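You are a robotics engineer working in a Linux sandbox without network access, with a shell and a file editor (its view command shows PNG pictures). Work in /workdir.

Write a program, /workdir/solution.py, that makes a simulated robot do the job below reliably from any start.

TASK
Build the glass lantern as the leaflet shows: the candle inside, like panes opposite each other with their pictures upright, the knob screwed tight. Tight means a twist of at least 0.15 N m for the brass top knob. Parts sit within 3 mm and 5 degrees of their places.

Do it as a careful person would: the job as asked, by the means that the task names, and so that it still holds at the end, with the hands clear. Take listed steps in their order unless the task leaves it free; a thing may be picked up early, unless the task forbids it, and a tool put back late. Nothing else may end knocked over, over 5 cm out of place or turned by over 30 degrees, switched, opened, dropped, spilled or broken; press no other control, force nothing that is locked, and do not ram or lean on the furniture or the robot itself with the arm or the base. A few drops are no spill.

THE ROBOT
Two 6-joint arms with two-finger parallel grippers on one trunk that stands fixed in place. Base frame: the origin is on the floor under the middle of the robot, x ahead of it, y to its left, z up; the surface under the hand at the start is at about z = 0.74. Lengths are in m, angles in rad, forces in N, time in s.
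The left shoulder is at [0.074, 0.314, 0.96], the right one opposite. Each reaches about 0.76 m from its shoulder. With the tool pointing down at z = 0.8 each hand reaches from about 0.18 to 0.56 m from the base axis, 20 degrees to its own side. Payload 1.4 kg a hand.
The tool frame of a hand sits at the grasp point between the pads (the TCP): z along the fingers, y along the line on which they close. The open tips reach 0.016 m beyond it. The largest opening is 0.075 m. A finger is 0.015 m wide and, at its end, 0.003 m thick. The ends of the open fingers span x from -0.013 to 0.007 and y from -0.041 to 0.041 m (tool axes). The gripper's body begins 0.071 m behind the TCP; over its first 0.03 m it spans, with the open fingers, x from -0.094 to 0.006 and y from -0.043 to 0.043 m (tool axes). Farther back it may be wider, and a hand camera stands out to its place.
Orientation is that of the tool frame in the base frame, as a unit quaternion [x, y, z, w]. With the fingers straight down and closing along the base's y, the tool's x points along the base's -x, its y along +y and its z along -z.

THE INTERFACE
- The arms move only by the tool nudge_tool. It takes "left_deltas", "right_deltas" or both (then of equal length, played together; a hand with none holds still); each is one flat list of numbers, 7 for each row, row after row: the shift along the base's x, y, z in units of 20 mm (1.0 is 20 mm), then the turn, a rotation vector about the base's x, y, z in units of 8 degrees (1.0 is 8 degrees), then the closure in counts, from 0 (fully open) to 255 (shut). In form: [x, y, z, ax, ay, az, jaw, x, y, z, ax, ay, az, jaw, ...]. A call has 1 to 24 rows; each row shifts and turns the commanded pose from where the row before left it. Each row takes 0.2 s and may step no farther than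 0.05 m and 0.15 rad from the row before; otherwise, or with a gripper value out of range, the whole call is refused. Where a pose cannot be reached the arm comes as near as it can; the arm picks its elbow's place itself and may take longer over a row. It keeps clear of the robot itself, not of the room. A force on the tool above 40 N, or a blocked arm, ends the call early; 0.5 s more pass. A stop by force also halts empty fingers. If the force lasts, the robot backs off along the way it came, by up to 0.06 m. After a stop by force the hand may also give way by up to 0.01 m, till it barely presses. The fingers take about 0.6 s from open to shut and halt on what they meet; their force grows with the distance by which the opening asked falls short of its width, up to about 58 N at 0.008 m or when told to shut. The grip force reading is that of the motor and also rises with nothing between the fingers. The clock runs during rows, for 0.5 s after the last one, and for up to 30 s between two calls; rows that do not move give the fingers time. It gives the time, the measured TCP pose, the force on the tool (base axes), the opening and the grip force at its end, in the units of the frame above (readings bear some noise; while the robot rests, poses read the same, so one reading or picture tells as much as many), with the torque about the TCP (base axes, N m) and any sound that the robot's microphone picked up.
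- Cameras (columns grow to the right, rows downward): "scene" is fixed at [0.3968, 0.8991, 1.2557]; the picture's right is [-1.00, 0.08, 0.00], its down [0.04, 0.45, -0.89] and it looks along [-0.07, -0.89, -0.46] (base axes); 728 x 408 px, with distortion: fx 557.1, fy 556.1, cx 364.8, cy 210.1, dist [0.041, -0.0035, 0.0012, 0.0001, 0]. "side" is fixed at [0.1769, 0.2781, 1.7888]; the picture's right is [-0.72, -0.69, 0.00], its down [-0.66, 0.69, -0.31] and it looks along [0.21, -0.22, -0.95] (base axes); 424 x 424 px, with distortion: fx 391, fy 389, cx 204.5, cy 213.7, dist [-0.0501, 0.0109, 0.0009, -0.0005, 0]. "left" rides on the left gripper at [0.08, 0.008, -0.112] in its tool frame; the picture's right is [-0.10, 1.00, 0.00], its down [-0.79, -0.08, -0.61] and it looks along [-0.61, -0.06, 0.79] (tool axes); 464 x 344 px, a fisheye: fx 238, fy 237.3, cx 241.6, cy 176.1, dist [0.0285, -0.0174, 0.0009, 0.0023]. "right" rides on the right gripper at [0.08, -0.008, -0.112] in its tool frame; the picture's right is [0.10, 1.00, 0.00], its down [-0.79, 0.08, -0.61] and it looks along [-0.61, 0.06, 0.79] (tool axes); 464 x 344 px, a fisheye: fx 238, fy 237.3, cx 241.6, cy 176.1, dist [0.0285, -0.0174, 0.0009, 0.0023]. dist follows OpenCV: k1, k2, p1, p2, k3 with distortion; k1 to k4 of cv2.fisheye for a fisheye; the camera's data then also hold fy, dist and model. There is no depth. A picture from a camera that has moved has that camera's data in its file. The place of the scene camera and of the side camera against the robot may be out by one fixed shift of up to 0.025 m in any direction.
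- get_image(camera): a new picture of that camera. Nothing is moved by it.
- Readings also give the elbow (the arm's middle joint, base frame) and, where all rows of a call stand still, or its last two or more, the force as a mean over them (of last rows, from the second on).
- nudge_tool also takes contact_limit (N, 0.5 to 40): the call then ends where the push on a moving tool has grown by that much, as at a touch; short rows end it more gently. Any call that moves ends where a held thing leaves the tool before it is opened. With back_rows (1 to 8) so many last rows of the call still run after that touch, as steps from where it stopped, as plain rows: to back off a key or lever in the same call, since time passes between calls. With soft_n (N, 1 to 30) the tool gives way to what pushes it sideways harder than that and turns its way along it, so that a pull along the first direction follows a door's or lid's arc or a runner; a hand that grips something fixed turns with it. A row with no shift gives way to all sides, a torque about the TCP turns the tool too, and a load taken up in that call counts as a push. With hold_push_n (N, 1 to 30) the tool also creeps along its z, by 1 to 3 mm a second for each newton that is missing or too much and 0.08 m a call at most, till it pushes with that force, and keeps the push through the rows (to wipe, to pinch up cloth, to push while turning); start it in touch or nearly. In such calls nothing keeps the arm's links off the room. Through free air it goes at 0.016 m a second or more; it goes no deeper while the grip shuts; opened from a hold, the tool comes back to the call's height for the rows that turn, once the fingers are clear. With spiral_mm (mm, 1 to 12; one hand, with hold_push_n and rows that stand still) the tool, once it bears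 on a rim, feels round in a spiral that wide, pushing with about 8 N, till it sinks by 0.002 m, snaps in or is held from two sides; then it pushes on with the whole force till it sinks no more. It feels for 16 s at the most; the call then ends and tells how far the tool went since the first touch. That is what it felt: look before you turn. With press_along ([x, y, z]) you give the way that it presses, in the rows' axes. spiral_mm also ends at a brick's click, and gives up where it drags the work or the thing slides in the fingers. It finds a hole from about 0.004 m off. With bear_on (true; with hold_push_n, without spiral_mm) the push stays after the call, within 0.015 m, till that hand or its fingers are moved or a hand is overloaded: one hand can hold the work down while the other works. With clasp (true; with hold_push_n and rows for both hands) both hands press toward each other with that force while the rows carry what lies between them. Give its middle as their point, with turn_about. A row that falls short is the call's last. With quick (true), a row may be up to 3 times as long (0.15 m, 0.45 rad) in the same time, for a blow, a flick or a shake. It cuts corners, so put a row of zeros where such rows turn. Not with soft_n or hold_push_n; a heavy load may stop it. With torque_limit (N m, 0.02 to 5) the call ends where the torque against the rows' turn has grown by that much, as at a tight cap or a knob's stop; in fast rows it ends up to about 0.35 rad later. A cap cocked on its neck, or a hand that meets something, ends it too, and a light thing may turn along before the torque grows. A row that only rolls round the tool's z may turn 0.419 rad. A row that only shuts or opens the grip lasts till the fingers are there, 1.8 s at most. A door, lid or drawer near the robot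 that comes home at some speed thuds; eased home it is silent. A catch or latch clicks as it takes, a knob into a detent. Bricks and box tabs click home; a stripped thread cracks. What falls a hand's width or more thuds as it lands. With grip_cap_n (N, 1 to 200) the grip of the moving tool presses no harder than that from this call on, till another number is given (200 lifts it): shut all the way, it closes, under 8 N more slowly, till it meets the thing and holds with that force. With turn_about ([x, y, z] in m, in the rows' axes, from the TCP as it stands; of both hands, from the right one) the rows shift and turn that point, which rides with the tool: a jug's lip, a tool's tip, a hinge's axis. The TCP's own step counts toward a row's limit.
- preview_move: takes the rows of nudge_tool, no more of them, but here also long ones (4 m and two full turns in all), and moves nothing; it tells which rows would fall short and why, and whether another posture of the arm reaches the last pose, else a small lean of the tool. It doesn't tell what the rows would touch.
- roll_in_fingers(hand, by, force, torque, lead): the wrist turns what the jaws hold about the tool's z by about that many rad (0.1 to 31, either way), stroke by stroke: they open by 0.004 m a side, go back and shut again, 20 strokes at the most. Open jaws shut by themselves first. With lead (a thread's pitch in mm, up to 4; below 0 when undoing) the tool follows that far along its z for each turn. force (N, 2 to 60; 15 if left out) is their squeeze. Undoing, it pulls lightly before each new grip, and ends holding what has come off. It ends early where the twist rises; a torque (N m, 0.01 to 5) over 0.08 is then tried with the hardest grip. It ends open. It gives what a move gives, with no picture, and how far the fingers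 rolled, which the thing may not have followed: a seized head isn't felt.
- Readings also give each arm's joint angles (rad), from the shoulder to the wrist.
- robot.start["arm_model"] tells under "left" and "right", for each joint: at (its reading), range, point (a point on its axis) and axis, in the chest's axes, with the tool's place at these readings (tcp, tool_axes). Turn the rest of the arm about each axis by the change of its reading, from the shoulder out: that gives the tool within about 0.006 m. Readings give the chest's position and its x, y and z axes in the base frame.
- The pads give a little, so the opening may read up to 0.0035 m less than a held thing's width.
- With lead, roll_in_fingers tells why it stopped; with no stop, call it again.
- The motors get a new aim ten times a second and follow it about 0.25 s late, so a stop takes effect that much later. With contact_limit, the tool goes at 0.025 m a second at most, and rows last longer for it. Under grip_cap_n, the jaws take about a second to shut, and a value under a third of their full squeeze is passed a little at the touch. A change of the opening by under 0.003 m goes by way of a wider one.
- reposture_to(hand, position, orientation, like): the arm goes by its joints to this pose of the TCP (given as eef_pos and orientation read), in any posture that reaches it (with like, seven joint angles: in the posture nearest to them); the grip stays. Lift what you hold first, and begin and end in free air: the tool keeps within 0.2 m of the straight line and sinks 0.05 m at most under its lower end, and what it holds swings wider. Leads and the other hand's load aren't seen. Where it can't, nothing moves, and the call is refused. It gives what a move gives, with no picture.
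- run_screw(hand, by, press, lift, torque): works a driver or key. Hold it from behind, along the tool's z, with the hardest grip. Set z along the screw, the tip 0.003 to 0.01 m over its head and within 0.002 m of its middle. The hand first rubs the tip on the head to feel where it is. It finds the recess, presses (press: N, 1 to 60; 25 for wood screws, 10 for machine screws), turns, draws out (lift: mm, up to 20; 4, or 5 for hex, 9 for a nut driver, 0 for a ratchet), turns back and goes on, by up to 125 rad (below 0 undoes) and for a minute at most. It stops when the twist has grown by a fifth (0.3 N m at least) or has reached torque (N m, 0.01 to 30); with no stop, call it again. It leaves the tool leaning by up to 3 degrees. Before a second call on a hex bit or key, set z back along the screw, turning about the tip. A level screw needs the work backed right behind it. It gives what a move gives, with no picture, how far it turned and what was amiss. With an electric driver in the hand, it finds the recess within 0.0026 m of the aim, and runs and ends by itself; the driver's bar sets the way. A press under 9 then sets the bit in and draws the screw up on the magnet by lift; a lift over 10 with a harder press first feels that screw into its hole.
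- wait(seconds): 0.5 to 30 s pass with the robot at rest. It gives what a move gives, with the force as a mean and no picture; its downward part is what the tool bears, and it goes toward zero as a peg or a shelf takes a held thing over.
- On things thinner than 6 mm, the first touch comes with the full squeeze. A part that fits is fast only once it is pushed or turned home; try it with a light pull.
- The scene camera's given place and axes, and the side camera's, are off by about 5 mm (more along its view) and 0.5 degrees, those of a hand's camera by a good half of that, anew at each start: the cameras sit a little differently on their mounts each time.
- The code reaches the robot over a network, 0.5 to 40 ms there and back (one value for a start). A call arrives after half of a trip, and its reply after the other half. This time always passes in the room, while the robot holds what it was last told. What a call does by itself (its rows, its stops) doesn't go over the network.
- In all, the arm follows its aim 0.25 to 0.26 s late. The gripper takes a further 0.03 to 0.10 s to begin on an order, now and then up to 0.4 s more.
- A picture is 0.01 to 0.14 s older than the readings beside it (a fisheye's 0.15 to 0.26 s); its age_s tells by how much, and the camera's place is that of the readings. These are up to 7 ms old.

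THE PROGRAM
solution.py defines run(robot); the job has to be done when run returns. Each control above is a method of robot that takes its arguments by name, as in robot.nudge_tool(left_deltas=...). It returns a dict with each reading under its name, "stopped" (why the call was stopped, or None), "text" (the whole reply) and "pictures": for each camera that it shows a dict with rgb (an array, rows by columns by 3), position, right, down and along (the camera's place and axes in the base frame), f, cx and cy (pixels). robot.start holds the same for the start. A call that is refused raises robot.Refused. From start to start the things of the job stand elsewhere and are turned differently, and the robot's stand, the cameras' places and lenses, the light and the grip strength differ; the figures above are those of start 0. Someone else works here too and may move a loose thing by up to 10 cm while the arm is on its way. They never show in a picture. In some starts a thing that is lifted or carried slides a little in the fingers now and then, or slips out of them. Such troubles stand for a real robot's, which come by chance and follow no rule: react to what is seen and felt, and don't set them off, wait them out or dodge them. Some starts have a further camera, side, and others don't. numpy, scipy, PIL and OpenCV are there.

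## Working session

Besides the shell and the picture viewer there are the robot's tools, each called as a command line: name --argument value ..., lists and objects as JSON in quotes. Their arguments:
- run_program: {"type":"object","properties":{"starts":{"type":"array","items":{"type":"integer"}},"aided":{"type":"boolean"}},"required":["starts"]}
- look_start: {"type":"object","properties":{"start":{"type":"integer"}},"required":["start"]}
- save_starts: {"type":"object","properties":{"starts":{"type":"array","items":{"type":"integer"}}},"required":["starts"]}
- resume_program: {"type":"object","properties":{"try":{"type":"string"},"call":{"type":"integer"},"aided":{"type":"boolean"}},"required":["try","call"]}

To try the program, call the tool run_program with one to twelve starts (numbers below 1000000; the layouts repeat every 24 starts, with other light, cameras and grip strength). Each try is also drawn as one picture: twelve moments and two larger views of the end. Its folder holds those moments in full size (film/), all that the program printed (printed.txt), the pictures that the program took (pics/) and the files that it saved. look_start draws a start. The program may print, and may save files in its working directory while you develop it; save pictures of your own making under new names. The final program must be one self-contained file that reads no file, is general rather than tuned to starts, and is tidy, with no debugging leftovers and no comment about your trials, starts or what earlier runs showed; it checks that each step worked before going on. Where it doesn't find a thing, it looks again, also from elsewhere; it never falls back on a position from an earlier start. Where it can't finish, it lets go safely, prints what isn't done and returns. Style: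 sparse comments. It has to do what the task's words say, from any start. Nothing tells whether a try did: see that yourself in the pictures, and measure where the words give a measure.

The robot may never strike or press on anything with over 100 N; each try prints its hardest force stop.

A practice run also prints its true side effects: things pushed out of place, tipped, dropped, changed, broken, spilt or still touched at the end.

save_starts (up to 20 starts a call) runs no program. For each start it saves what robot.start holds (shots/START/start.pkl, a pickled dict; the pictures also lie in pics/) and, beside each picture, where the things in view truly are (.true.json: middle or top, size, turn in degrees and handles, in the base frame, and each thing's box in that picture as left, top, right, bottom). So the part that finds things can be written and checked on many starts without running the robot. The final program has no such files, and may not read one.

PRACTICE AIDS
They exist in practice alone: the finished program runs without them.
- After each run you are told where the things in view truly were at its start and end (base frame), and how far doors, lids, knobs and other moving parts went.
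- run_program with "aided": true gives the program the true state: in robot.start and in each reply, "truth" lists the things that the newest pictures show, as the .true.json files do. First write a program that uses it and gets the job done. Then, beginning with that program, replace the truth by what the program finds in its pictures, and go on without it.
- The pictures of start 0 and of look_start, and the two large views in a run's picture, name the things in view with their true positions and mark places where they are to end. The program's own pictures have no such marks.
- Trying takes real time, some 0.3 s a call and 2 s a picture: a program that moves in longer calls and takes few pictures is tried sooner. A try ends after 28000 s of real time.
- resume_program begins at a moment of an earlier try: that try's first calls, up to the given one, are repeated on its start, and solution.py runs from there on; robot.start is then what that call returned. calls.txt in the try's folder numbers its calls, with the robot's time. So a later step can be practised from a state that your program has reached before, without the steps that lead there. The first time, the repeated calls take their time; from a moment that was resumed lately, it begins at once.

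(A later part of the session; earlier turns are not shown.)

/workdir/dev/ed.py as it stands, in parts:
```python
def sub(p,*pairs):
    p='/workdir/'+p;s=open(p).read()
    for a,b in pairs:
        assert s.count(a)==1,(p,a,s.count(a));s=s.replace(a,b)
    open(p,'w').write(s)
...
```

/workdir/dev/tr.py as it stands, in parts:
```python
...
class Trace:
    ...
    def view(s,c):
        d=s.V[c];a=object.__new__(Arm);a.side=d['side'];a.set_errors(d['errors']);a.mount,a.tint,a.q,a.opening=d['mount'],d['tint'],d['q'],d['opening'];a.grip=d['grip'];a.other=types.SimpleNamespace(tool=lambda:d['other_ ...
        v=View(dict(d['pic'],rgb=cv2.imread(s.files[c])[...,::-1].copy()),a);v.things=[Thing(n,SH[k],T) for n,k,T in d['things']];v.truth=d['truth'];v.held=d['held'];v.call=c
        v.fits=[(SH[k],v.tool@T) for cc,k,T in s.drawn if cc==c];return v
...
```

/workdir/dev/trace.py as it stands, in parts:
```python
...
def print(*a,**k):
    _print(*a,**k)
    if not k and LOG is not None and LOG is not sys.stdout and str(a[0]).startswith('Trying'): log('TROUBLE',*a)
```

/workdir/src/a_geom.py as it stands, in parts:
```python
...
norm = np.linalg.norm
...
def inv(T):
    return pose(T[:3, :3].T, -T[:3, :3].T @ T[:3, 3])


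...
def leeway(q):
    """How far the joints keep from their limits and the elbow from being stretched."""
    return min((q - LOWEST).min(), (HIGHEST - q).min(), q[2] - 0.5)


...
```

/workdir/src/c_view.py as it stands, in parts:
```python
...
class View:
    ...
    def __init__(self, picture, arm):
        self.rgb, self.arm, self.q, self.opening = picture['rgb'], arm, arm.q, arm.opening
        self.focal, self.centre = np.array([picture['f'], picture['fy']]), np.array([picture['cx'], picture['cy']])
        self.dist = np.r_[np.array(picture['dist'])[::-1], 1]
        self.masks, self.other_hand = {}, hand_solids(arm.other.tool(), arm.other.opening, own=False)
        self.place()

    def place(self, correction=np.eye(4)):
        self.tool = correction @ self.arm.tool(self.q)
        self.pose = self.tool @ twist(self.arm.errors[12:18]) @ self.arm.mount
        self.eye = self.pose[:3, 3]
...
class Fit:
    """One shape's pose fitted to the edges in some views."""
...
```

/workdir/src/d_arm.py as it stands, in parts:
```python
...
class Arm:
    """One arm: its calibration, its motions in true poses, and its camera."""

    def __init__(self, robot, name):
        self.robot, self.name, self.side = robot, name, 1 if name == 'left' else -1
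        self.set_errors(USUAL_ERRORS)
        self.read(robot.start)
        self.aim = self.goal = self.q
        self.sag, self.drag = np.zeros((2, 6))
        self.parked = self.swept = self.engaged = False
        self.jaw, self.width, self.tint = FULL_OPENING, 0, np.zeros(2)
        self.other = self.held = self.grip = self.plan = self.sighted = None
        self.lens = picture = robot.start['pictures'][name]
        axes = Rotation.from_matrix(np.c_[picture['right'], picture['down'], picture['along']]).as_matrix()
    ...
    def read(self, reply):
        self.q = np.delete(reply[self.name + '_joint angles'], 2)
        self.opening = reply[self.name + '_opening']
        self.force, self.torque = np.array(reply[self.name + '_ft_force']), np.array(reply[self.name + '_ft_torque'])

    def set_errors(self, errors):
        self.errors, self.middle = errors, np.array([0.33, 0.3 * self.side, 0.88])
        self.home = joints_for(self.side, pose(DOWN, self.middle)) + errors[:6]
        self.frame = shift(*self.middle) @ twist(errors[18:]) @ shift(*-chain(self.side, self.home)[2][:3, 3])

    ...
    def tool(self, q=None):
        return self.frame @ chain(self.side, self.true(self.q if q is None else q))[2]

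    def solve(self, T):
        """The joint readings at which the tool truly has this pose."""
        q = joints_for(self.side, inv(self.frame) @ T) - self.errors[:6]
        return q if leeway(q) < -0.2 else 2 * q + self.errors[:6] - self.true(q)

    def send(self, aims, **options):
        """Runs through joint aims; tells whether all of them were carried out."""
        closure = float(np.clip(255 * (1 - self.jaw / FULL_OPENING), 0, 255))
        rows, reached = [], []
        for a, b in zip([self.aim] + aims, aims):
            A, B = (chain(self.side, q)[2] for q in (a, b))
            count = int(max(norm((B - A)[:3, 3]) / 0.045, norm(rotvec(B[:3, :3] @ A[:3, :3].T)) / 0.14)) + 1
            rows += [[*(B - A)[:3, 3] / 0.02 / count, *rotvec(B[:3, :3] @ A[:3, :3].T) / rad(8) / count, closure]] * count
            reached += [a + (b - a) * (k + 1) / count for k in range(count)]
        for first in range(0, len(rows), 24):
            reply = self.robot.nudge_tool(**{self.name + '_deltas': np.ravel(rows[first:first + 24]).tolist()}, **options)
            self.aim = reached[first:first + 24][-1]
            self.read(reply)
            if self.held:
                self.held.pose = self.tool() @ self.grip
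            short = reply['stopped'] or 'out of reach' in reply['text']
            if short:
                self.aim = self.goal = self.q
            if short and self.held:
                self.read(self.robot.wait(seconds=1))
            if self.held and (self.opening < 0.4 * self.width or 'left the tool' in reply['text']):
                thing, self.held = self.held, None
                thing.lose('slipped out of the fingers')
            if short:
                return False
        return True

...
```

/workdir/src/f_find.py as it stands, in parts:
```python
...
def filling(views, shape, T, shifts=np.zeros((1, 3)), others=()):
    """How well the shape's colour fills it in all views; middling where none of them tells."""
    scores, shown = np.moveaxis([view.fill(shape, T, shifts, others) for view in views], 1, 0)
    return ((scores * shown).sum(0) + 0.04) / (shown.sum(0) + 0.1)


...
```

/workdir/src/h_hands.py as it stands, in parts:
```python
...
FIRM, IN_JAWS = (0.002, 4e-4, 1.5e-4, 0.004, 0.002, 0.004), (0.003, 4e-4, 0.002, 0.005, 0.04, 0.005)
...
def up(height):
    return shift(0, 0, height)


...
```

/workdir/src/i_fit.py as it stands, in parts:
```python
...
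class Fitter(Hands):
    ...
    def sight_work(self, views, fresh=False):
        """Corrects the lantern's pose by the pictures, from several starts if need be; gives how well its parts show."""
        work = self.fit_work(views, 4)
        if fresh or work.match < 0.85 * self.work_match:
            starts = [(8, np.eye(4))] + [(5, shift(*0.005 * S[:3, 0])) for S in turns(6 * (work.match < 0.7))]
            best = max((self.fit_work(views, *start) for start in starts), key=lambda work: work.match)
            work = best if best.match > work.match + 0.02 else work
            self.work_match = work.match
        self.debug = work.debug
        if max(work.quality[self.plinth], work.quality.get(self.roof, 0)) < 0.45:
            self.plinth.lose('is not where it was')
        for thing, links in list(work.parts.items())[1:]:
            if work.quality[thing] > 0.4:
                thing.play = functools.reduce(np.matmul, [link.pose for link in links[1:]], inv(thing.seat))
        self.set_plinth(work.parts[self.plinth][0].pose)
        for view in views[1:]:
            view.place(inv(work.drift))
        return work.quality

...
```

View /workdir/v/a.png

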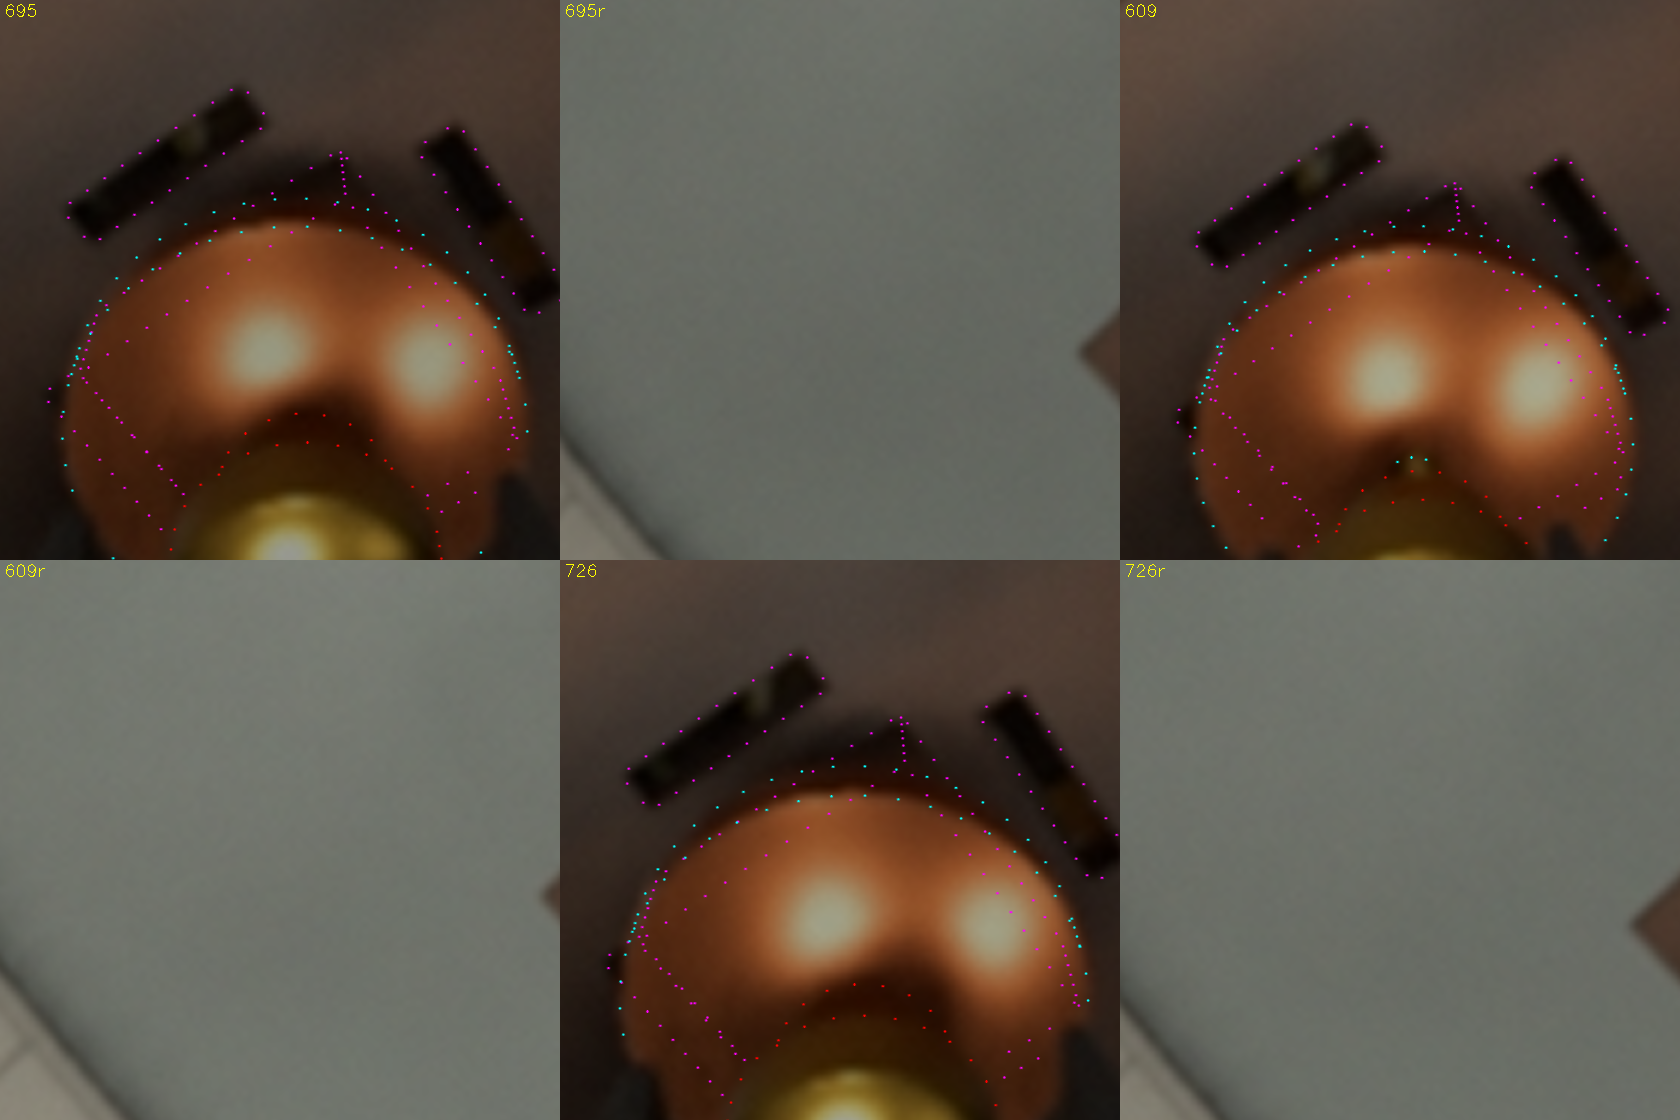

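```bash
cd /workdir; cat src/b_shape.py
```

```text
# ---------------------------------------------------------------- shapes

class Shape:
    """Edges, skin and convex bodies of a part, with z along its upright axis."""

    def __init__(self, colour, folds):
        self.colour, self.folds = colour, folds
        self.edges, self.skin = np.zeros((0, 13)), np.zeros((0, 6))
        self.solids, self.cones, self.wells = [], [], []

    def line(self, a, b, face, other=None, step=0.004, sharp=True):
        """An edge between two faces; one that is not sharp shows only as an outline."""
        a, b = np.array(a, float), np.array(b, float)
        count = max(2, round(norm(b - a) / step))
        trim = min(0.0015 / norm(b - a), 0.25)
        rest = np.r_[unit(b - a), face, face if other is None else other, sharp]
        self.edges = np.vstack([self.edges] + [np.r_[a + t * (b - a), rest] for t in np.linspace(trim, 1 - trim, count)])

    def box(self, lo, hi, step=0.004, drawn=True):
        lo, hi = np.array(lo, float), np.array(hi, float)
        self.solids.append(Solid(corners(lo, hi)))
        axes = np.eye(3)
        for i, j, k in ((0, 1, 2), (1, 2, 0), (2, 0, 1)):
            across = [np.linspace(lo[n], hi[n], 2 * max(2, int((hi[n] - lo[n]) / 0.008)) + 1)[1::2] for n in (j, k)]
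            for side, level in ((-1, lo[i]), (1, hi[i])):
                points = [np.r_[level * axes[i] + u * axes[j] + v * axes[k], side * axes[i]] for u, v in itertools.product(*across)]
                self.skin = np.vstack([self.skin, points])
            for a, b in itertools.product((-1, 1), repeat=2) if drawn else ():
                p = (hi if a > 0 else lo) * axes[j] + (hi if b > 0 else lo) * axes[k]
                self.line(p + lo * axes[i], p + hi * axes[i], a * axes[j], b * axes[k], step)

    def opening(self, x, y, z, a, b):
        rim = [(x - a, y - b, z), (x + a, y - b, z), (x + a, y + b, z), (x - a, y + b, z)]
        for i in range(4):
            self.line(rim[i - 1], rim[i], Z, step=0.003)

    def ring(self, r, z, below=(0, 1), above=(0, 1), sharp=True):
        count = int(np.clip(2 * np.pi * r / 0.003, 12, 48))
        rows = [np.r_[R @ [r, 0, z], R @ Y, R @ [below[0], 0, below[1]], R @ [above[0], 0, above[1]], sharp]
                for R in map(rz, np.arange(count) * 2 * np.pi / count)]
        self.edges = np.vstack([self.edges, rows])

    def well(self, r, floor, top):
        self.ring(r, top)
        self.wells.append((top, np.array([np.r_[S[:3, :3] @ [r, 0, floor], S[:3, 1], 0, 0, 0] for S in turns(48)])))

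    def lathe(self, profile, sharp):
        """A convex turned body from (radius, height) pairs; sharp lists the pairs that are creases."""
        profile = np.array(profile, float)
        along = unit(np.diff(profile, axis=0))
        faces = np.vstack([[0, -1], along[:, ::-1] * [1, -1], [0, 1]])
        spokes = [rz(a) for a in np.arange(16) * np.pi / 8]
        self.solids.append(Solid([R @ [r, 0, z] for r, z in profile for R in spokes]))
        for i, (r, z) in enumerate(profile):
            self.ring(r, z, faces[i], faces[i + 1], i in sharp)
        self.cones += [(a, b, n) for a, b, n in zip(profile, profile[1:], faces[1:]) if norm(b - a) > 0.004]
        closed = np.vstack([[0, profile[0, 1]], profile, [0, profile[-1, 1]]])
        for a, b, n in zip(closed, closed[1:], faces):
            count = max(1, round(norm(b - a) / 0.007))
            for r, z in a + np.outer(np.arange(count) + 0.5, b - a) / count:
                self.skin = np.vstack([self.skin] + [np.r_[R @ [r, 0, z], R @ [n[0], 0, n[1]]] for R in spokes])

    def unhidden(self, points, eye):
        return ~np.any([solid.hides(points, eye, -3e-4) for solid in self.solids] + [np.zeros(len(points))], axis=0)

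    def contour(self, eye):
        """Points and directions of the edges that show from the eye, and the way out of the shape at its outline."""
        sight = unit(eye - self.edges[:, :3])
        facing = np.c_[(sight * self.edges[:, 6:9]).sum(1), (sight * self.edges[:, 9:12]).sum(1)]
        outline = facing.min(1) < 0.03
        rows = np.c_[self.edges[:, :6], (self.edges[:, 6:9] + self.edges[:, 9:12]) * outline[:, None]]
        rows = [rows[(facing.max(1) > 0.03) & ((self.edges[:, 12] > 0) | outline)]]
        for a, b, n in self.cones:
            cosine = (n[0] * a[0] - n[1] * (eye[2] - a[1])) / (n[0] * np.hypot(*eye[:2]) + 1e-12)
            for side in (-1, 1) if abs(cosine) < 0.97 else ():
                R = rz(np.arctan2(eye[1], eye[0]) + side * np.arccos(cosine))
                start, span = R @ [a[0], 0, a[1]], R @ [b[0] - a[0], 0, b[1] - a[1]]
                count = round(norm(span) / 0.0025)
                rows += [np.r_[start + span * (k + 0.5) / count, unit(span), R @ [n[0], 0, n[1]]] for k in range(count)]
        rows = np.vstack(rows)
        rows = [rows[self.unhidden(rows[:, :3], eye)]]
        for top, floor in self.wells if eye[2] > 0.05 else ():
            passing = floor[:, :2] + (eye[:2] - floor[:, :2]) * (top - floor[0, 2]) / (eye[2] - floor[0, 2])
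            rows.append(floor[norm(passing, axis=1) < floor[0, 0] - 0.001])
        points, directions, faces = np.hsplit(np.vstack(rows), 3)
        out = unit(np.cross(directions, eye - points))
        out *= np.sign((out * faces).sum(1))[:, None]
        return points, directions, out * self.unhidden(2 * (points + 0.002 * out) - eye, eye)[:, None]

    def surface(self, eye, upward):
        """Points that show the part's own colour; the flanks of wax take that of their surroundings."""
        facing = (unit(eye - self.skin[:, :3]) * self.skin[:, 3:]).sum(1)
        points = self.skin[(facing > 0.45) & (self.skin[:, 3:] @ upward > 0.5) if self.colour == 'wax' else facing > 0.3, :3]
        points = points[::len(points) // 250 + 1]
        return points[self.unhidden(points, eye)]

    def hull(self):
        return np.vstack([solid.points for solid in self.solids])

    def rind(self):
        return np.vstack([solid.rind(0.008) for solid in self.solids])

    def bounds(self):
        return self.hull.min(0), self.hull.max(0)

    @property
    def middle(self):
        return np.mean(self.bounds, 0)


def plinth_shape():
    shape = Shape('dark', 4)
    shape.box((-0.07, -0.07, 0.0016), (0.07, 0.07, 0.026))
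    shape.well(0.0268, 0.014, 0.026)
    for x, y in itertools.product((-0.05, 0.05), repeat=2):
        shape.opening(x, y, 0.026, 0.0068, 0.0068)
    return shape


def roof_shape():
    shape = Shape('dark', 4)
    shape.box((-0.067, -0.067, 0.0009), (0.067, 0.067, 0.012))
    shape.box((-0.0199, -0.0199, 0.012), (0.0199, 0.0199, 0.032), step=0.003)
    shape.box((-0.003, -0.003, 0.032), (0.003, 0.003, 0.058), drawn=False)
    for x, y in itertools.product((-0.05, 0.05), repeat=2):
        shape.opening(x, y, 0.012, 0.0068, 0.0068)
    for side in (-0.0312, 0.0312):
        shape.opening(side, 0, 0.012, 0.0032, 0.0146)
        shape.opening(0, side, 0.012, 0.0146, 0.0032)
    return shape


def post_shape():
    shape = Shape('wood', 4)
    half, groove, tenon = 0.0089, 0.0023, 0.0057
    shape.box((-half, -half, 0), (half, half, 0.12), drawn=False)
    for R in map(rz, np.arange(4) * np.pi / 2):
        shape.line(R @ [half, half, 0], R @ [half, half, 0.12], R @ X, R @ Y, step=0.006)
        for side in (-1, 1):
            shape.line(R @ [half, side * groove, 0], R @ [half, side * groove, 0.12], R @ X, step=0.006)
            for z, end in ((0, -Z), (0.12, Z)):
                shape.line(R @ [half, side * groove, z], R @ [half, side * half, z], R @ X, end, step=0.002)
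        for z, end in ((-0.0107, -Z), (0.1307, Z)):
            shape.line(R @ [tenon, -0.005, z], R @ [tenon, 0.005, z], R @ X, end, step=0.002, sharp=False)
    shape.box((-tenon, -tenon, -0.0107), (tenon, tenon, 0.1307), drawn=False)
    return shape


def slab_shape(colour, x, y, foot, top, step):
    shape = Shape(colour, 2)
    shape.box((-x, -y, foot), (x, y, top), step)
    return shape


def round_shape(colour, *pieces):
    shape = Shape(colour, 24)
    for profile, sharp in pieces:
        shape.lathe(profile, sharp)
    return shape


PLINTH, ROOF, POST = plinth_shape(), roof_shape(), post_shape()
RACK, BOARD = (slab_shape('board', 0.135, 0.12, 0.001, top, 0.006) for top in (0.018, 0.012))
PANES = [slab_shape(colour, 0.044, 0.0015, 0, 0.118, 0.004) for colour in ('orange', 'green')]
CANDLE = round_shape('wax', ([(0.0202, 0), (0.0202, 0.0365)], [0, 1]))
KNOB = round_shape('brass', ([(0.0098, 0), (0.0098, 0.0145)], [0]), ([(0.014, 0.0145), (0.014, 0.024), (0.011, 0.0275)], [0]))
COWL = round_shape('copper', ([(0.0279, 0), (0.0279, 0.0098), (0.008, 0.016)], [0, 1]))
COWL.ring(0.0035, 0.016)
CUP = round_shape('brass', ([(0.026, 0), (0.026, 0.024)], [1]))
CUP.edges = CUP.edges[CUP.edges[:, 2] > 0]  # the mirroring wall hides its foot
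CUP.well(0.0228, 0.0035, 0.024)
```

```bash
cd /workdir; cat dev/replay.py; cat src/e_calib.py | head -70
```

```text
# python dev/replay.py RUN... : re-runs the estimator on the recorded pictures of watched insertions
import sys,os
runs=sys.argv[1:];sys.argv=['x']
exec(open('/workdir/dev/tr.py').read())
if os.environ.get('SRC'):
    for f in sorted(glob.glob(os.environ['SRC']+'/*.py')): exec(compile(open(f).read(),f,'exec'))
    SH.update({'plinth':PLINTH,'roof':ROOF,'post':POST,'rack':RACK,'board':BOARD,'pane0':PANES[0],'pane1':PANES[1],'cup':CUP,'candle':CANDLE,'cowl':COWL,'knob':KNOB})
exec(os.environ.get('X',''))
TRUE={'lantern plinth':'plinth','lantern roof':'roof','grooved post':'post','starfish pane':'pane','sand dollar pane':'pane','brass candle cup':'cup','stub candle':'candle','copper cowl':'cowl','brass top knob':'knob'}
SEATS={'post':POST_SEATS,'pane':PANE_SEATS,'cup':[CUP_SEAT],'candle':[CANDLE_SEAT],'roof':[ROOF_SEAT],'cowl':[COWL_SEAT],'knob':[KNOB_SEAT]}
def bench(v):
    B=object.__new__(Builder);B.things=[t for t in v.things if t.name not in('rack','board')];B.boards=[t for t in v.things if t.name in('rack','board')]
    for t in B.things: setattr(B,t.name,t)
    for t in B.things:
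        for s in SEATS.get(t.name,()):
            L=inv(B.plinth.pose)@t.pose
            if norm((L-s)[:3,3])<.004: t.seat=aligned(s,L,t.shape.folds);t.play=inv(t.seat)@L
    return B
def truerel(v2,B,t,yaw):
    tr=[x for v in v2 for x in v.truth];p=[x for x in tr if x['name']=='lantern plinth'];c=[x for x in tr if TRUE.get(x['name'])==t.name]
    m=apply(t.pose,np.array([0,0,{'roof':.029}.get(t.name,t.shape.middle[2])]))
    if not p or not c: return np.full(3,np.nan)
    x=min(c,key=lambda x:norm(m-x['centre']));return apply(inv(B.plinth.pose),m)-.013*Z-(np.array(x['centre'])-p[0]['centre'])@rz(yaw)
if __name__=='__main__' and runs:
  E=collections.defaultdict(list)
  for run in runs:
    t=Trace(run);cur=None;last=-99;old=None
    for c,d in sorted(t.V.items()):
        w=t.V.get(c+1)
        if not(d['held'] in os.environ.get('K','post pane roof').split() and w and w['side']!=d['side']): continue
        vs=[t.view(c),t.view(c+1)];arm=vs[0].arm;vs[1].arm.held=None
        key=sum(x.seat is not None for x in bench(vs[0]).things if norm((x.pose-vs[0].tool@d['grip'])[:3,3])>1e-3),d['held']
        first=key!=old;old=key
        if first:
            B=bench(vs[0]);held=min(B.things,key=lambda x:norm((x.pose-vs[0].tool@d['grip'])[:3,3]));held.seat=None
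            L=inv(B.plinth.pose)@held.pose;seat=aligned(min(SEATS[held.name],key=lambda s:norm((L-s)[:2,3])),L,held.shape.folds);grip=grip0=d['grip'];st={'match':0};yaw=heading(B.plinth.pose);o=[];E[held.name].append((run[-2:],c,o))
        arm.held,arm.grip,arm.plan=held,grip,Plan(0,arm,inv(grip0),0,0,0);arm.__dict__.update(st);arm.other=vs[1].arm;arm.look=lambda:vs[0];vs[1].arm.look=lambda:vs[1];held.pose=arm.tool()@grip
        z=(inv(B.plinth.pose@seat)@held.pose)[2,3];fresh=first or z>HOLDS[held.name].entry+.002
        try: off=B.offset(arm,seat,first,fresh)
        except Trouble as e: print(run,c,e);old=None;continue
        grip=arm.grip;st={k:v for k,v in arm.__dict__.items() if k in('match','sighted')}
        e=truerel(vs,B,held,yaw)@seat[:3,:3]*1e3;o.append(e)
        if os.environ.get('V'): print(c,held.name,fresh,'off',off[:3]*1e3,np.degrees(off[3:]),'err',e,'g',untwist(inv(grip0)@grip)[:3]*1e3,np.degrees(untwist(inv(grip0)@grip)[3:]),'m%.2f'%(arm.sighted.match if hasattr(arm,'sighted') else arm.match))
  for k,L in E.items():
    M=np.array([np.nanmedian(o,0) for r,c,o in L if o]);A=np.vstack([o for r,c,o in L if o])
    print(k,len(M),'rms of medians',np.sqrt(np.nanmean(M**2,0)),'rms all',np.sqrt(np.nanmean(A**2,0)),'worst',[(r,c,np.nanmax(abs(np.array(o)),0).round(1)) for r,c,o in L if o and np.nanmax(abs(np.array(o)))>2.2])


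# ---------------------------------------------------------------- calibration

class Calibration:
    """Least squares for both arms' errors and the poses of the things that they have sighted."""

    def __init__(self, arms):
        self.arms, self.marks, self.sightings = arms, [], []
        self.cov = np.diag(np.tile(ERROR_SPREAD, 2) ** 2)

    def terms(self, view, mark, seen, noise):
        """Error of one sighting, its slopes against all unknowns, and its covariance."""
        arm, W = view.arm, self.marks[mark][0]
        points, axes, tool = chain(arm.side, arm.true(view.q))
        back, tool = adjoint(inv(W)), arm.frame @ tool
        joints = adjoint(inv(W) @ arm.frame) @ np.c_[np.cross(points, axes), axes].T
        points, axes, home = chain(arm.side, arm.home)
        offsets = joints - back[:, :3] @ np.cross(axes, home[:3, 3] - points).T
        J, first = np.zeros((6, 48 + 6 * len(self.marks))), 24 * self.arms.index(arm)
        J[:, first:first + 24] = np.c_[offsets, joints * sag_torques(arm.side, view.q), back @ adjoint(tool), back @ adjoint(shift(*arm.middle))]
        J[:, 48 + 6 * mark:54 + 6 * mark] = -np.eye(6)
        error = untwist(inv(W) @ tool @ twist(arm.errors[12:18]) @ arm.mount @ seen)
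        return error, J, noise + 0.0012 ** 2 * joints @ joints.T

    def add(self, view, thing, fit):
        """Takes in a sighting; a thing that is not where it was counts as a new mark."""
        seen = inv(view.pose) @ fit.pose
        noise = np.linalg.inv(fit.info + 1e-2 * np.eye(6))
        if thing.mark is not None:
            turn = inv(fit.pose) @ aligned(fit.pose, self.marks[thing.mark][0], 4)
            seen, noise = seen @ turn, adjoint(inv(turn)) @ noise @ adjoint(inv(turn)).T
            error, J, cov = self.terms(view, thing.mark, seen, noise)
            if error @ np.linalg.solve(cov + J @ self.cov @ J.T + np.diag([1e-3] * 3 + [5e-3] * 3) ** 2, error) > 40:
                thing.mark = None
        if thing.mark is None:
            thing.mark = len(self.marks)
            self.marks.append([view.pose @ seen, thing.shape is PLINTH])
        self.sightings.append((view, thing.mark, seen, noise))
        for _ in range(2):
            self.improve()
        thing.pose = self.marks[thing.mark][0]

    def improve(self):
        H = np.diag(np.r_[np.tile(ERROR_SPREAD, 2) ** -2, np.ones(6 * len(self.marks))])
        b = H @ np.r_[USUAL_ERRORS - self.arms[0].errors, USUAL_ERRORS - self.arms[1].errors, np.zeros(6 * len(self.marks))]
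        for k, (W, on_table) in enumerate(self.marks):
            if on_table:
                index, weight = 48 + 6 * k + np.array([2, 3, 4]), np.array([0.0005, 0.002, 0.002]) ** -2
                H[index, index] += weight
                b[index] += weight * [TABLE - W[2, 3], -W[2, 1], W[2, 0]]
        for sighting in self.sightings:
            error, J, cov = self.terms(*sighting)
            weight = np.linalg.inv(cov)
            weight /= 1 + (error @ weight @ error / 30 if sighting is not self.sightings[-1] else 0)
            H += J.T @ weight @ J
            b -= J.T @ weight @ error
        self.cov = np.linalg.inv(H)
        step = self.cov @ b
        for arm, part in zip(self.arms, step[:48].reshape(2, 24)):
            arm.set_errors(arm.errors + part)
        for mark, part in zip(self.marks, step[48:].reshape(-1, 6)):
            mark[0] = mark[0] @ twist(part)
```

```bash
cd /workdir; rm -rf /tmp/base; cp -r src /tmp/base; export OMP_NUM_THREADS=1; (time SRC=/tmp/base python dev/replay.py 036_start57 036_start59 036_start61 036_start62 036_start63 032_start53 032_start54 036_start58) > /tmp/base.txt 2>&1 &
cd /workdir; python - <<'E'
exec(open('/workdir/dev/ed.py').read())
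sub('src/c_view.py',("""        self.place()

    def place(self, correction=np.eye(4)):
        self.tool = correction @ self.arm.tool(self.q)
""","""        self.place(arm.drift)

    def place(self, drift=np.eye(4)):
        self.drift, self.tool = drift, drift @ self.arm.tool(self.q)
"""))
sub('src/d_arm.py',("""    \"\"\"One arm: its calibration, its motions in true poses, and its camera.\"\"\"

""","""    \"\"\"One arm: its calibration, its motions in true poses, and its camera.\"\"\"

    drift = np.eye(4)  # brings its view in line with the other arm's while it stands still

"""),("""        rows, reached = [], []
""","""        rows, reached, self.drift = [], [], np.eye(4)
"""))
sub('src/i_fit.py',("""            view.place(inv(work.drift))
""","""            view.place(inv(work.drift) @ view.drift)
            view.arm.drift = view.drift
"""))
E
sed -i 's/arm.look=lambda:vs\[0\];/vs[1].arm.drift=np.eye(4) if first else dr;hasattr(Arm,"drift") and vs[1].place(vs[1].arm.drift);arm.look=lambda:vs[0];/; s/        grip=arm.grip;st=/        dr=vs[1].arm.drift;grip=arm.grip;st=/' dev/replay.py
(time python dev/replay.py 036_start57 036_start59 036_start61 036_start62 036_start63 032_start53 032_start54 036_start58) > /tmp/new.txt 2>&1; wait; cat /tmp/base.txt /tmp/new.txt | cut -c1-900
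```

```text
036_start63 564 the post has moved
036_start63 602 the post has moved
036_start63 639 the post has moved
036_start63 670 the post has moved
036_start58 327 the post has moved
post 32 rms of medians [0.57 0.54 0.65] rms all [0.62 0.62 0.69] worst [('57', 227, array([0.5, 1.3, 2.4]))]
pane 31 rms of medians [1.13 0.71 5.93] rms all [1.26 0.68 5.43] worst [('57', 338, array([1.4, 1.1, 2.8])), ('57', 400, array([0.9, 1.1, 3. ])), ('59', 388, array([1.7, 0.6, 2.2])), ('61', 317, array([1.2, 0.9, 2.3])), ('61', 458, array([2.3, 1.5, 3.7])), ('62', 475, array([2.4, 0.9, 2.3])), ('63', 346, array([2.1, 1.4, 3. ])), ('63', 458, array([2.6, 0.8, 1.3])), ('63', 505, array([2.7, 1.4, 2.1])), ('53', 508, array([3.4, 1.2, 2. ])), ('58', 297, array([ 4.8,  3.8, 25.1])), ('58', 356, array([ 3. ,  1.4, 27.8])), ('58', 414, array([3.3, 1.8, 2.3]))]
roof 9 rms of medians [0.93 1.39 0.46] rms all [0.93 1.02 0.54] worst [('63', 553, array([2. , 3.3, 0.7])), ('63', 631, array([1.1, 2.6, 0.9]))]

real	5m8.876s
user	4m51.995s
sys	0m2.002s
036_start63 564 the post has moved
036_start63 602 the post has moved
036_start63 639 the post has moved
036_start63 670 the post has moved
036_start58 307 the post has moved
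036_start58 327 the post has moved
post 32 rms of medians [0.59 0.55 0.63] rms all [0.64 0.62 0.67] worst [('57', 227, array([0.5, 1.4, 2.4]))]
pane 32 rms of medians [1.57 1.   7.16] rms all [1.29 0.7  5.33] worst [('57', 338, array([1.1, 1.1, 2.8])), ('57', 400, array([0.9, 1.1, 3.1])), ('59', 388, array([1.8, 0.9, 2.3])), ('61', 317, array([1.2, 0.9, 2.3])), ('61', 362, array([1. , 1. , 2.2])), ('61', 458, array([2.4, 1.5, 3.7])), ('62', 475, array([2.7, 0.9, 2.3])), ('63', 346, array([0.9, 1.2, 2.5])), ('63', 505, array([2.6, 1.2, 2.2])), ('53', 508, array([3.4, 1.2, 1.9])), ('54', 367, array([0.9, 1.2, 2.2])), ('58', 297, array([ 3.7,  0.5, 15.2])), ('58', 317, array([ 6.2,  4.9, 25.3])), ('58', 356, array([ 3. ,  1. , 27.9])), ('58', 414, array([3.2, 1.9, 2.3]))]
roof 9 rms of medians [0.78 1.   0.41] rms all [0.88 0.67 0.48] worst [('62', 524, array([2.5, 0.9, 0.6])), ('63', 631, array([1.1, 2.6, 0.9]))]

real	5m15.425s
user	4m55.707s
sys	0m1.369s
```

```bash
cd /workdir; cat > /tmp/scan.py <<'E'
import sys
sys.argv=['x'];exec(open('/workdir/dev/tr.py').read())
for run in ['036_start58','036_start61','036_start63','032_start54']:
    t=Trace(run);last=None
    for c,d in sorted(t.V.items()):
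        w=t.V.get(c+1)
        if not(d['held'] in('post','pane','roof') and w and w['side']!=d['side']): continue
        if last and c-last<16 and not(run[-2:]=='58' and 290<c<380): last=c;continue
        last=c;vs=[t.view(c),t.view(c+1)]
        sh,T=vs[0].fits[-1];sh,T1=vs[1].fits[-1];vs[1].place(T@inv(T1))
        held=min(vs[0].things,key=lambda x:norm(x.pose-T));others=[x for x in vs[0].things if x is not held and x.name!='board' and norm(x.middle-held.middle)<.3]
        zs=np.arange(-0.009,0.031,0.003);f=filling(vs,sh,T,np.outer(zs,-T[:3,2]),others);f1=filling(vs[1:],sh,T,np.outer(zs,-T[:3,2]),others)
        print(run[-2:],c,d['held'],'best %.0f gain %.2f f0 %.2f'%(zs[f.argmax()]*1e3,f.max()-f[3],f[3]),'| watcher best %.0f gain %.2f f0 %.2f'%(zs[f1.argmax()]*1e3,f1.max()-f1[3],f1[3]))
E
OMP_NUM_THREADS=1 python /tmp/scan.py
```

```text
58 164 post best 3 gain 0.01 f0 0.92 | watcher best 3 gain 0.02 f0 0.85
58 197 post best 0 gain 0.00 f0 0.86 | watcher best -6 gain 0.03 f0 0.73
58 234 post best 0 gain 0.00 f0 0.89 | watcher best -3 gain 0.03 f0 0.78
58 267 post best 0 gain 0.00 f0 0.93 | watcher best -3 gain 0.00 f0 0.91
58 297 pane best -3 gain 0.04 f0 0.48 | watcher best -3 gain 0.04 f0 0.74
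58 307 pane best 0 gain 0.00 f0 0.39 | watcher best -3 gain 0.02 f0 0.71
58 317 pane best 12 gain 0.03 f0 0.39 | watcher best 3 gain 0.00 f0 0.69
58 327 pane best 30 gain 0.03 f0 0.68 | watcher best 30 gain 0.08 f0 0.67
58 356 pane best 3 gain 0.04 f0 0.24 | watcher best 3 gain 0.04 f0 0.52
58 362 pane best 3 gain 0.02 f0 0.42 | watcher best 0 gain 0.00 f0 0.76
58 368 pane best 6 gain 0.03 f0 0.39 | watcher best 0 gain 0.00 f0 0.81
58 371 pane best 0 gain 0.00 f0 0.43 | watcher best 0 gain 0.00 f0 0.83
58 374 pane best 3 gain 0.04 f0 0.30 | watcher best -3 gain 0.02 f0 0.63
58 377 pane best 0 gain 0.00 f0 0.29 | watcher best 6 gain 0.02 f0 0.56
58 414 pane best 3 gain 0.01 f0 0.44 | watcher best 3 gain 0.02 f0 0.72
61 166 post best 3 gain 0.00 f0 0.93 | watcher best 3 gain 0.01 f0 0.88
61 206 post best 0 gain 0.00 f0 0.91 | watcher best -3 gain 0.04 f0 0.86
61 241 post best 0 gain 0.00 f0 0.93 | watcher best -3 gain 0.01 f0 0.89
61 282 post best 0 gain 0.00 f0 0.83 | watcher best -3 gain 0.02 f0 0.75
61 317 pane best -9 gain 0.09 f0 0.25 | watcher best -9 gain 0.07 f0 0.57
61 362 pane best 0 gain 0.00 f0 0.40 | watcher best 0 gain 0.00 f0 0.72
61 410 pane best -3 gain 0.04 f0 0.24 | watcher best -3 gain 0.03 f0 0.42
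61 458 pane best 3 gain 0.03 f0 0.40 | watcher best 3 gain 0.04 f0 0.67
61 517 roof best 0 gain 0.00 f0 0.94 | watcher best 0 gain 0.00 f0 0.91
63 208 post best 0 gain 0.00 f0 0.81 | watcher best -6 gain 0.04 f0 0.63
63 245 post best 0 gain 0.00 f0 0.88 | watcher best -3 gain 0.03 f0 0.78
63 278 post best 0 gain 0.00 f0 0.90 | watcher best 0 gain 0.00 f0 0.81
63 315 post best 0 gain 0.00 f0 0.95 | watcher best 0 gain 0.00 f0 0.90
63 346 pane best -6 gain 0.02 f0 0.34 | watcher best -9 gain 0.03 f0 0.67
63 408 pane best 3 gain 0.01 f0 0.33 | watcher best 3 gain 0.01 f0 0.64
63 458 pane best -9 gain 0.05 f0 0.25 | watcher best 3 gain 0.02 f0 0.44
63 505 pane best 0 gain 0.00 f0 0.38 | watcher best 0 gain 0.00 f0 0.63
63 553 roof best 0 gain 0.00 f0 0.86 | watcher best -3 gain 0.00 f0 0.77
63 596 roof best 0 gain 0.00 f0 0.89 | watcher best 0 gain 0.00 f0 0.80
63 631 roof best -3 gain 0.04 f0 0.81 | watcher best -3 gain 0.06 f0 0.70
63 670 roof best 6 gain 0.13 f0 0.44 | watcher best 6 gain 0.13 f0 0.44
54 183 post best 0 gain 0.00 f0 0.95 | watcher best 0 gain 0.00 f0 0.92
54 215 post best 0 gain 0.00 f0 0.90 | watcher best -3 gain 0.01 f0 0.83
54 250 post best 0 gain 0.00 f0 0.89 | watcher best 0 gain 0.00 f0 0.83
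54 285 post best 0 gain 0.00 f0 0.88 | watcher best -3 gain 0.01 f0 0.83
54 322 pane best -9 gain 0.06 f0 0.26 | watcher best -3 gain 0.06 f0 0.35
54 367 pane best 3 gain 0.01 f0 0.46 | watcher best 3 gain 0.00 f0 0.78
54 414 pane best -9 gain 0.11 f0 0.39 | watcher best -3 gain 0.04 f0 0.62
54 459 pane best 3 gain 0.02 f0 0.41 | watcher best 3 gain 0.05 f0 0.72
54 511 roof best 0 gain 0.00 f0 0.89 | watcher best 0 gain 0.00 f0 0.88
```

```bash
cd /workdir; cat > /tmp/scan.py <<'E'
import sys
sys.argv=['x'];exec(open('/workdir/dev/tr.py').read())
for run in ['036_start58','036_start61','036_start63']:
    t=Trace(run);last=None
    for c,d in sorted(t.V.items()):
        w=t.V.get(c+1)
        if not(d['held'] in('post','pane') and w and w['side']!=d['side']): continue
        if last and c-last<16 and not(run[-2:]=='58' and 290<c<370): last=c;continue
        last=c;vs=[t.view(c),t.view(c+1)]
        sh,T=vs[0].fits[-1];sh,T1=vs[1].fits[-1];vs[1].place(T@inv(T1))
        held=min(vs[0].things,key=lambda x:norm(x.pose-T));others=[x for x in vs[0].things if x is not held and x.name!='board' and norm(x.middle-held.middle)<.3]
        t0=time.time();F=[Fit(vs,sh,T@up(-z),IN_JAWS,4,others) for z in np.arange(-0.012,0.031,0.006)]
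        print(run[-2:],c,d['held'],' '.join('%3.0f:%2.0f'%(-(inv(T)@f.pose)[2,3]*1e3,f.match*100) for f in F),'%.1fs'%(time.time()-t0))
E
OMP_NUM_THREADS=1 python /tmp/scan.py
```

```text
58 164 post  -2:78  -0:91  -0:91   0:91   8:75  14:75  26:68  26:75 0.4s
58 197 post  -8:71  -0:88  -0:88  -0:88   8:71  15:70  22:58  32:66 0.3s
58 234 post  -4:74  -0:85  -0:85   0:85   5:73  14:67  25:64  26:70 0.3s
58 267 post  -6:69  -3:70  -0:83   0:83   0:83  17:62  24:60  32:60 0.3s
58 297 pane -12:66 -10:69  -2:71  14:82  14:82  14:82  24:72  30:70 0.3s
58 307 pane -17:74 -10:73  -2:72   5:75  16:80  16:80  16:80  31:73 0.3s
58 317 pane -13:57  -9:60  -0:64   7:65  13:67  23:74  23:73  23:72 0.3s
58 327 pane  -9:44  -2:50  -2:51   5:48   7:48  11:47  18:46  24:45 0.3s
58 356 pane -14:64  -3:68  -0:70   1:68  11:71  20:72  27:80  27:80 0.3s
58 362 pane -13:64  -6:69  -0:69   0:70  13:74  16:74  26:84  26:84 0.3s
58 368 pane  -8:70  -8:71  -0:72   3:74  13:77  15:78  26:84  26:84 0.3s
58 414 pane -11:75   0:81   0:81   0:81  14:70  14:69  26:67  30:71 0.3s
61 166 post  -7:64  -0:74  -0:74   0:74  12:67  12:67  23:56  30:55 0.3s
61 206 post  -1:77  -1:78  -0:79   0:80   7:64  14:65  25:58  31:61 0.3s
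61 241 post  -0:87  -0:87  -0:87   0:87   0:85  17:67  24:62  34:63 0.3s
61 282 post  -7:68  -0:84  -0:84   0:84   0:84  20:62  26:58  29:62 0.3s
61 317 pane -10:76  -0:84  -0:84   5:77   9:76  19:67  25:71  28:68 0.3s
61 362 pane -11:66  -0:74   0:73   0:73  14:58  16:57  25:57  33:59 0.3s
61 410 pane -11:73  -0:79  -0:79   0:79  16:67  17:73  23:63  28:65 0.3s
61 458 pane -11:61  -0:73  -0:73   0:73  14:57  16:60  21:57  30:58 0.3s
63 208 post  -6:62  -0:82  -0:82   0:82   7:59  12:68  24:62  29:64 0.4s
63 245 post  -8:69  -2:73  -0:86   0:86   5:70  17:68  23:66  30:65 0.3s
63 278 post  -2:79  -0:86  -0:86   0:85   1:81  12:70  24:66  29:65 0.3s
63 315 post  -6:64  -4:69  -0:84   0:84   5:68  20:63  24:61  24:68 0.4s
63 346 pane -10:76  -0:84   0:84   0:84  15:68  15:69  25:65  28:65 0.3s
63 408 pane -11:63  -0:81  -0:81   0:81  16:63  16:64  26:63  30:62 0.3s
63 458 pane -11:73  -0:87  -0:87   0:87  13:70  16:76  25:73  29:72 0.3s
63 505 pane -12:64  -0:75  -0:75   0:75  13:59  18:60  20:62  29:57 0.3s
```

```bash
cd /workdir; cat > /tmp/hi.py <<'E'
import sys
sys.argv=['x'];exec(open('/workdir/dev/tr.py').read())
for run in ['036_start57','036_start59','036_start61','036_start62','036_start63','032_start49','032_start52','032_start53','032_start54']:
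    t=Trace(run);last=None;o=[]
    for c,d in sorted(t.V.items()):
        w=t.V.get(c+1)
        if not(d['held'] in('pane','roof') and w and w['side']!=d['side']): continue
        if last and c-last<16: last=c;continue
        last=c;a=object.__new__(Arm);a.side=d['side'];a.set_errors(d['errors']);T=a.tool(d['q'])
        o.append(d['held'][0]+' '+'/'.join('%.2f'%leeway(a.solve(up(h)@T)) for h in(0,.01,.022)))
    print(run[-2:],*o,sep='  ')
E
OMP_NUM_THREADS=1 python /tmp/hi.py
```

```text
57  p 0.11/0.07/0.02  p 0.10/0.07/0.02  p 0.13/0.09/0.04  p 0.09/0.05/-0.01  r 0.27/0.22/0.14
59  p 0.17/0.13/0.07  p 0.09/0.05/-0.00  p 0.24/0.19/0.14  p 0.11/0.07/0.01  r 0.30/0.24/0.14
61  p 0.12/0.07/0.01  p 0.19/0.14/0.06  p 0.14/0.08/-0.00  p 0.14/0.09/0.03  r 0.66/0.64/0.59
62  p 0.13/0.09/0.04  p 0.12/0.08/0.03  p 0.19/0.15/0.10  p 0.21/0.17/0.12  r 0.11/-0.01/-0.14
63  p 0.09/0.05/-0.00  p 0.18/0.13/0.08  p 0.14/0.10/0.04  p 0.24/0.20/0.15  r 0.29/0.23/0.13  r 0.20/0.12/-0.02  r 0.24/0.16/0.04  r 0.21/0.13/-0.01
49  p 0.17/0.12/0.07  p 0.12/0.07/0.00  p 0.24/0.19/0.13  p 0.19/0.15/0.09  r 0.36/0.31/0.26
52  p 0.12/0.08/0.03  p 0.08/0.04/-0.01  p 0.17/0.13/0.08  p 0.11/0.07/0.02  r 0.59/0.55/0.50
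53  p 0.13/0.08/0.01  p 0.08/0.04/-0.02  p 0.22/0.18/0.12  p 0.16/0.11/0.05  r 0.22/0.13/-0.01
54  p 0.17/0.13/0.07  p 0.14/0.09/0.04  p 0.14/0.09/0.04  p 0.09/0.04/-0.03  r 0.29/0.22/0.12
```

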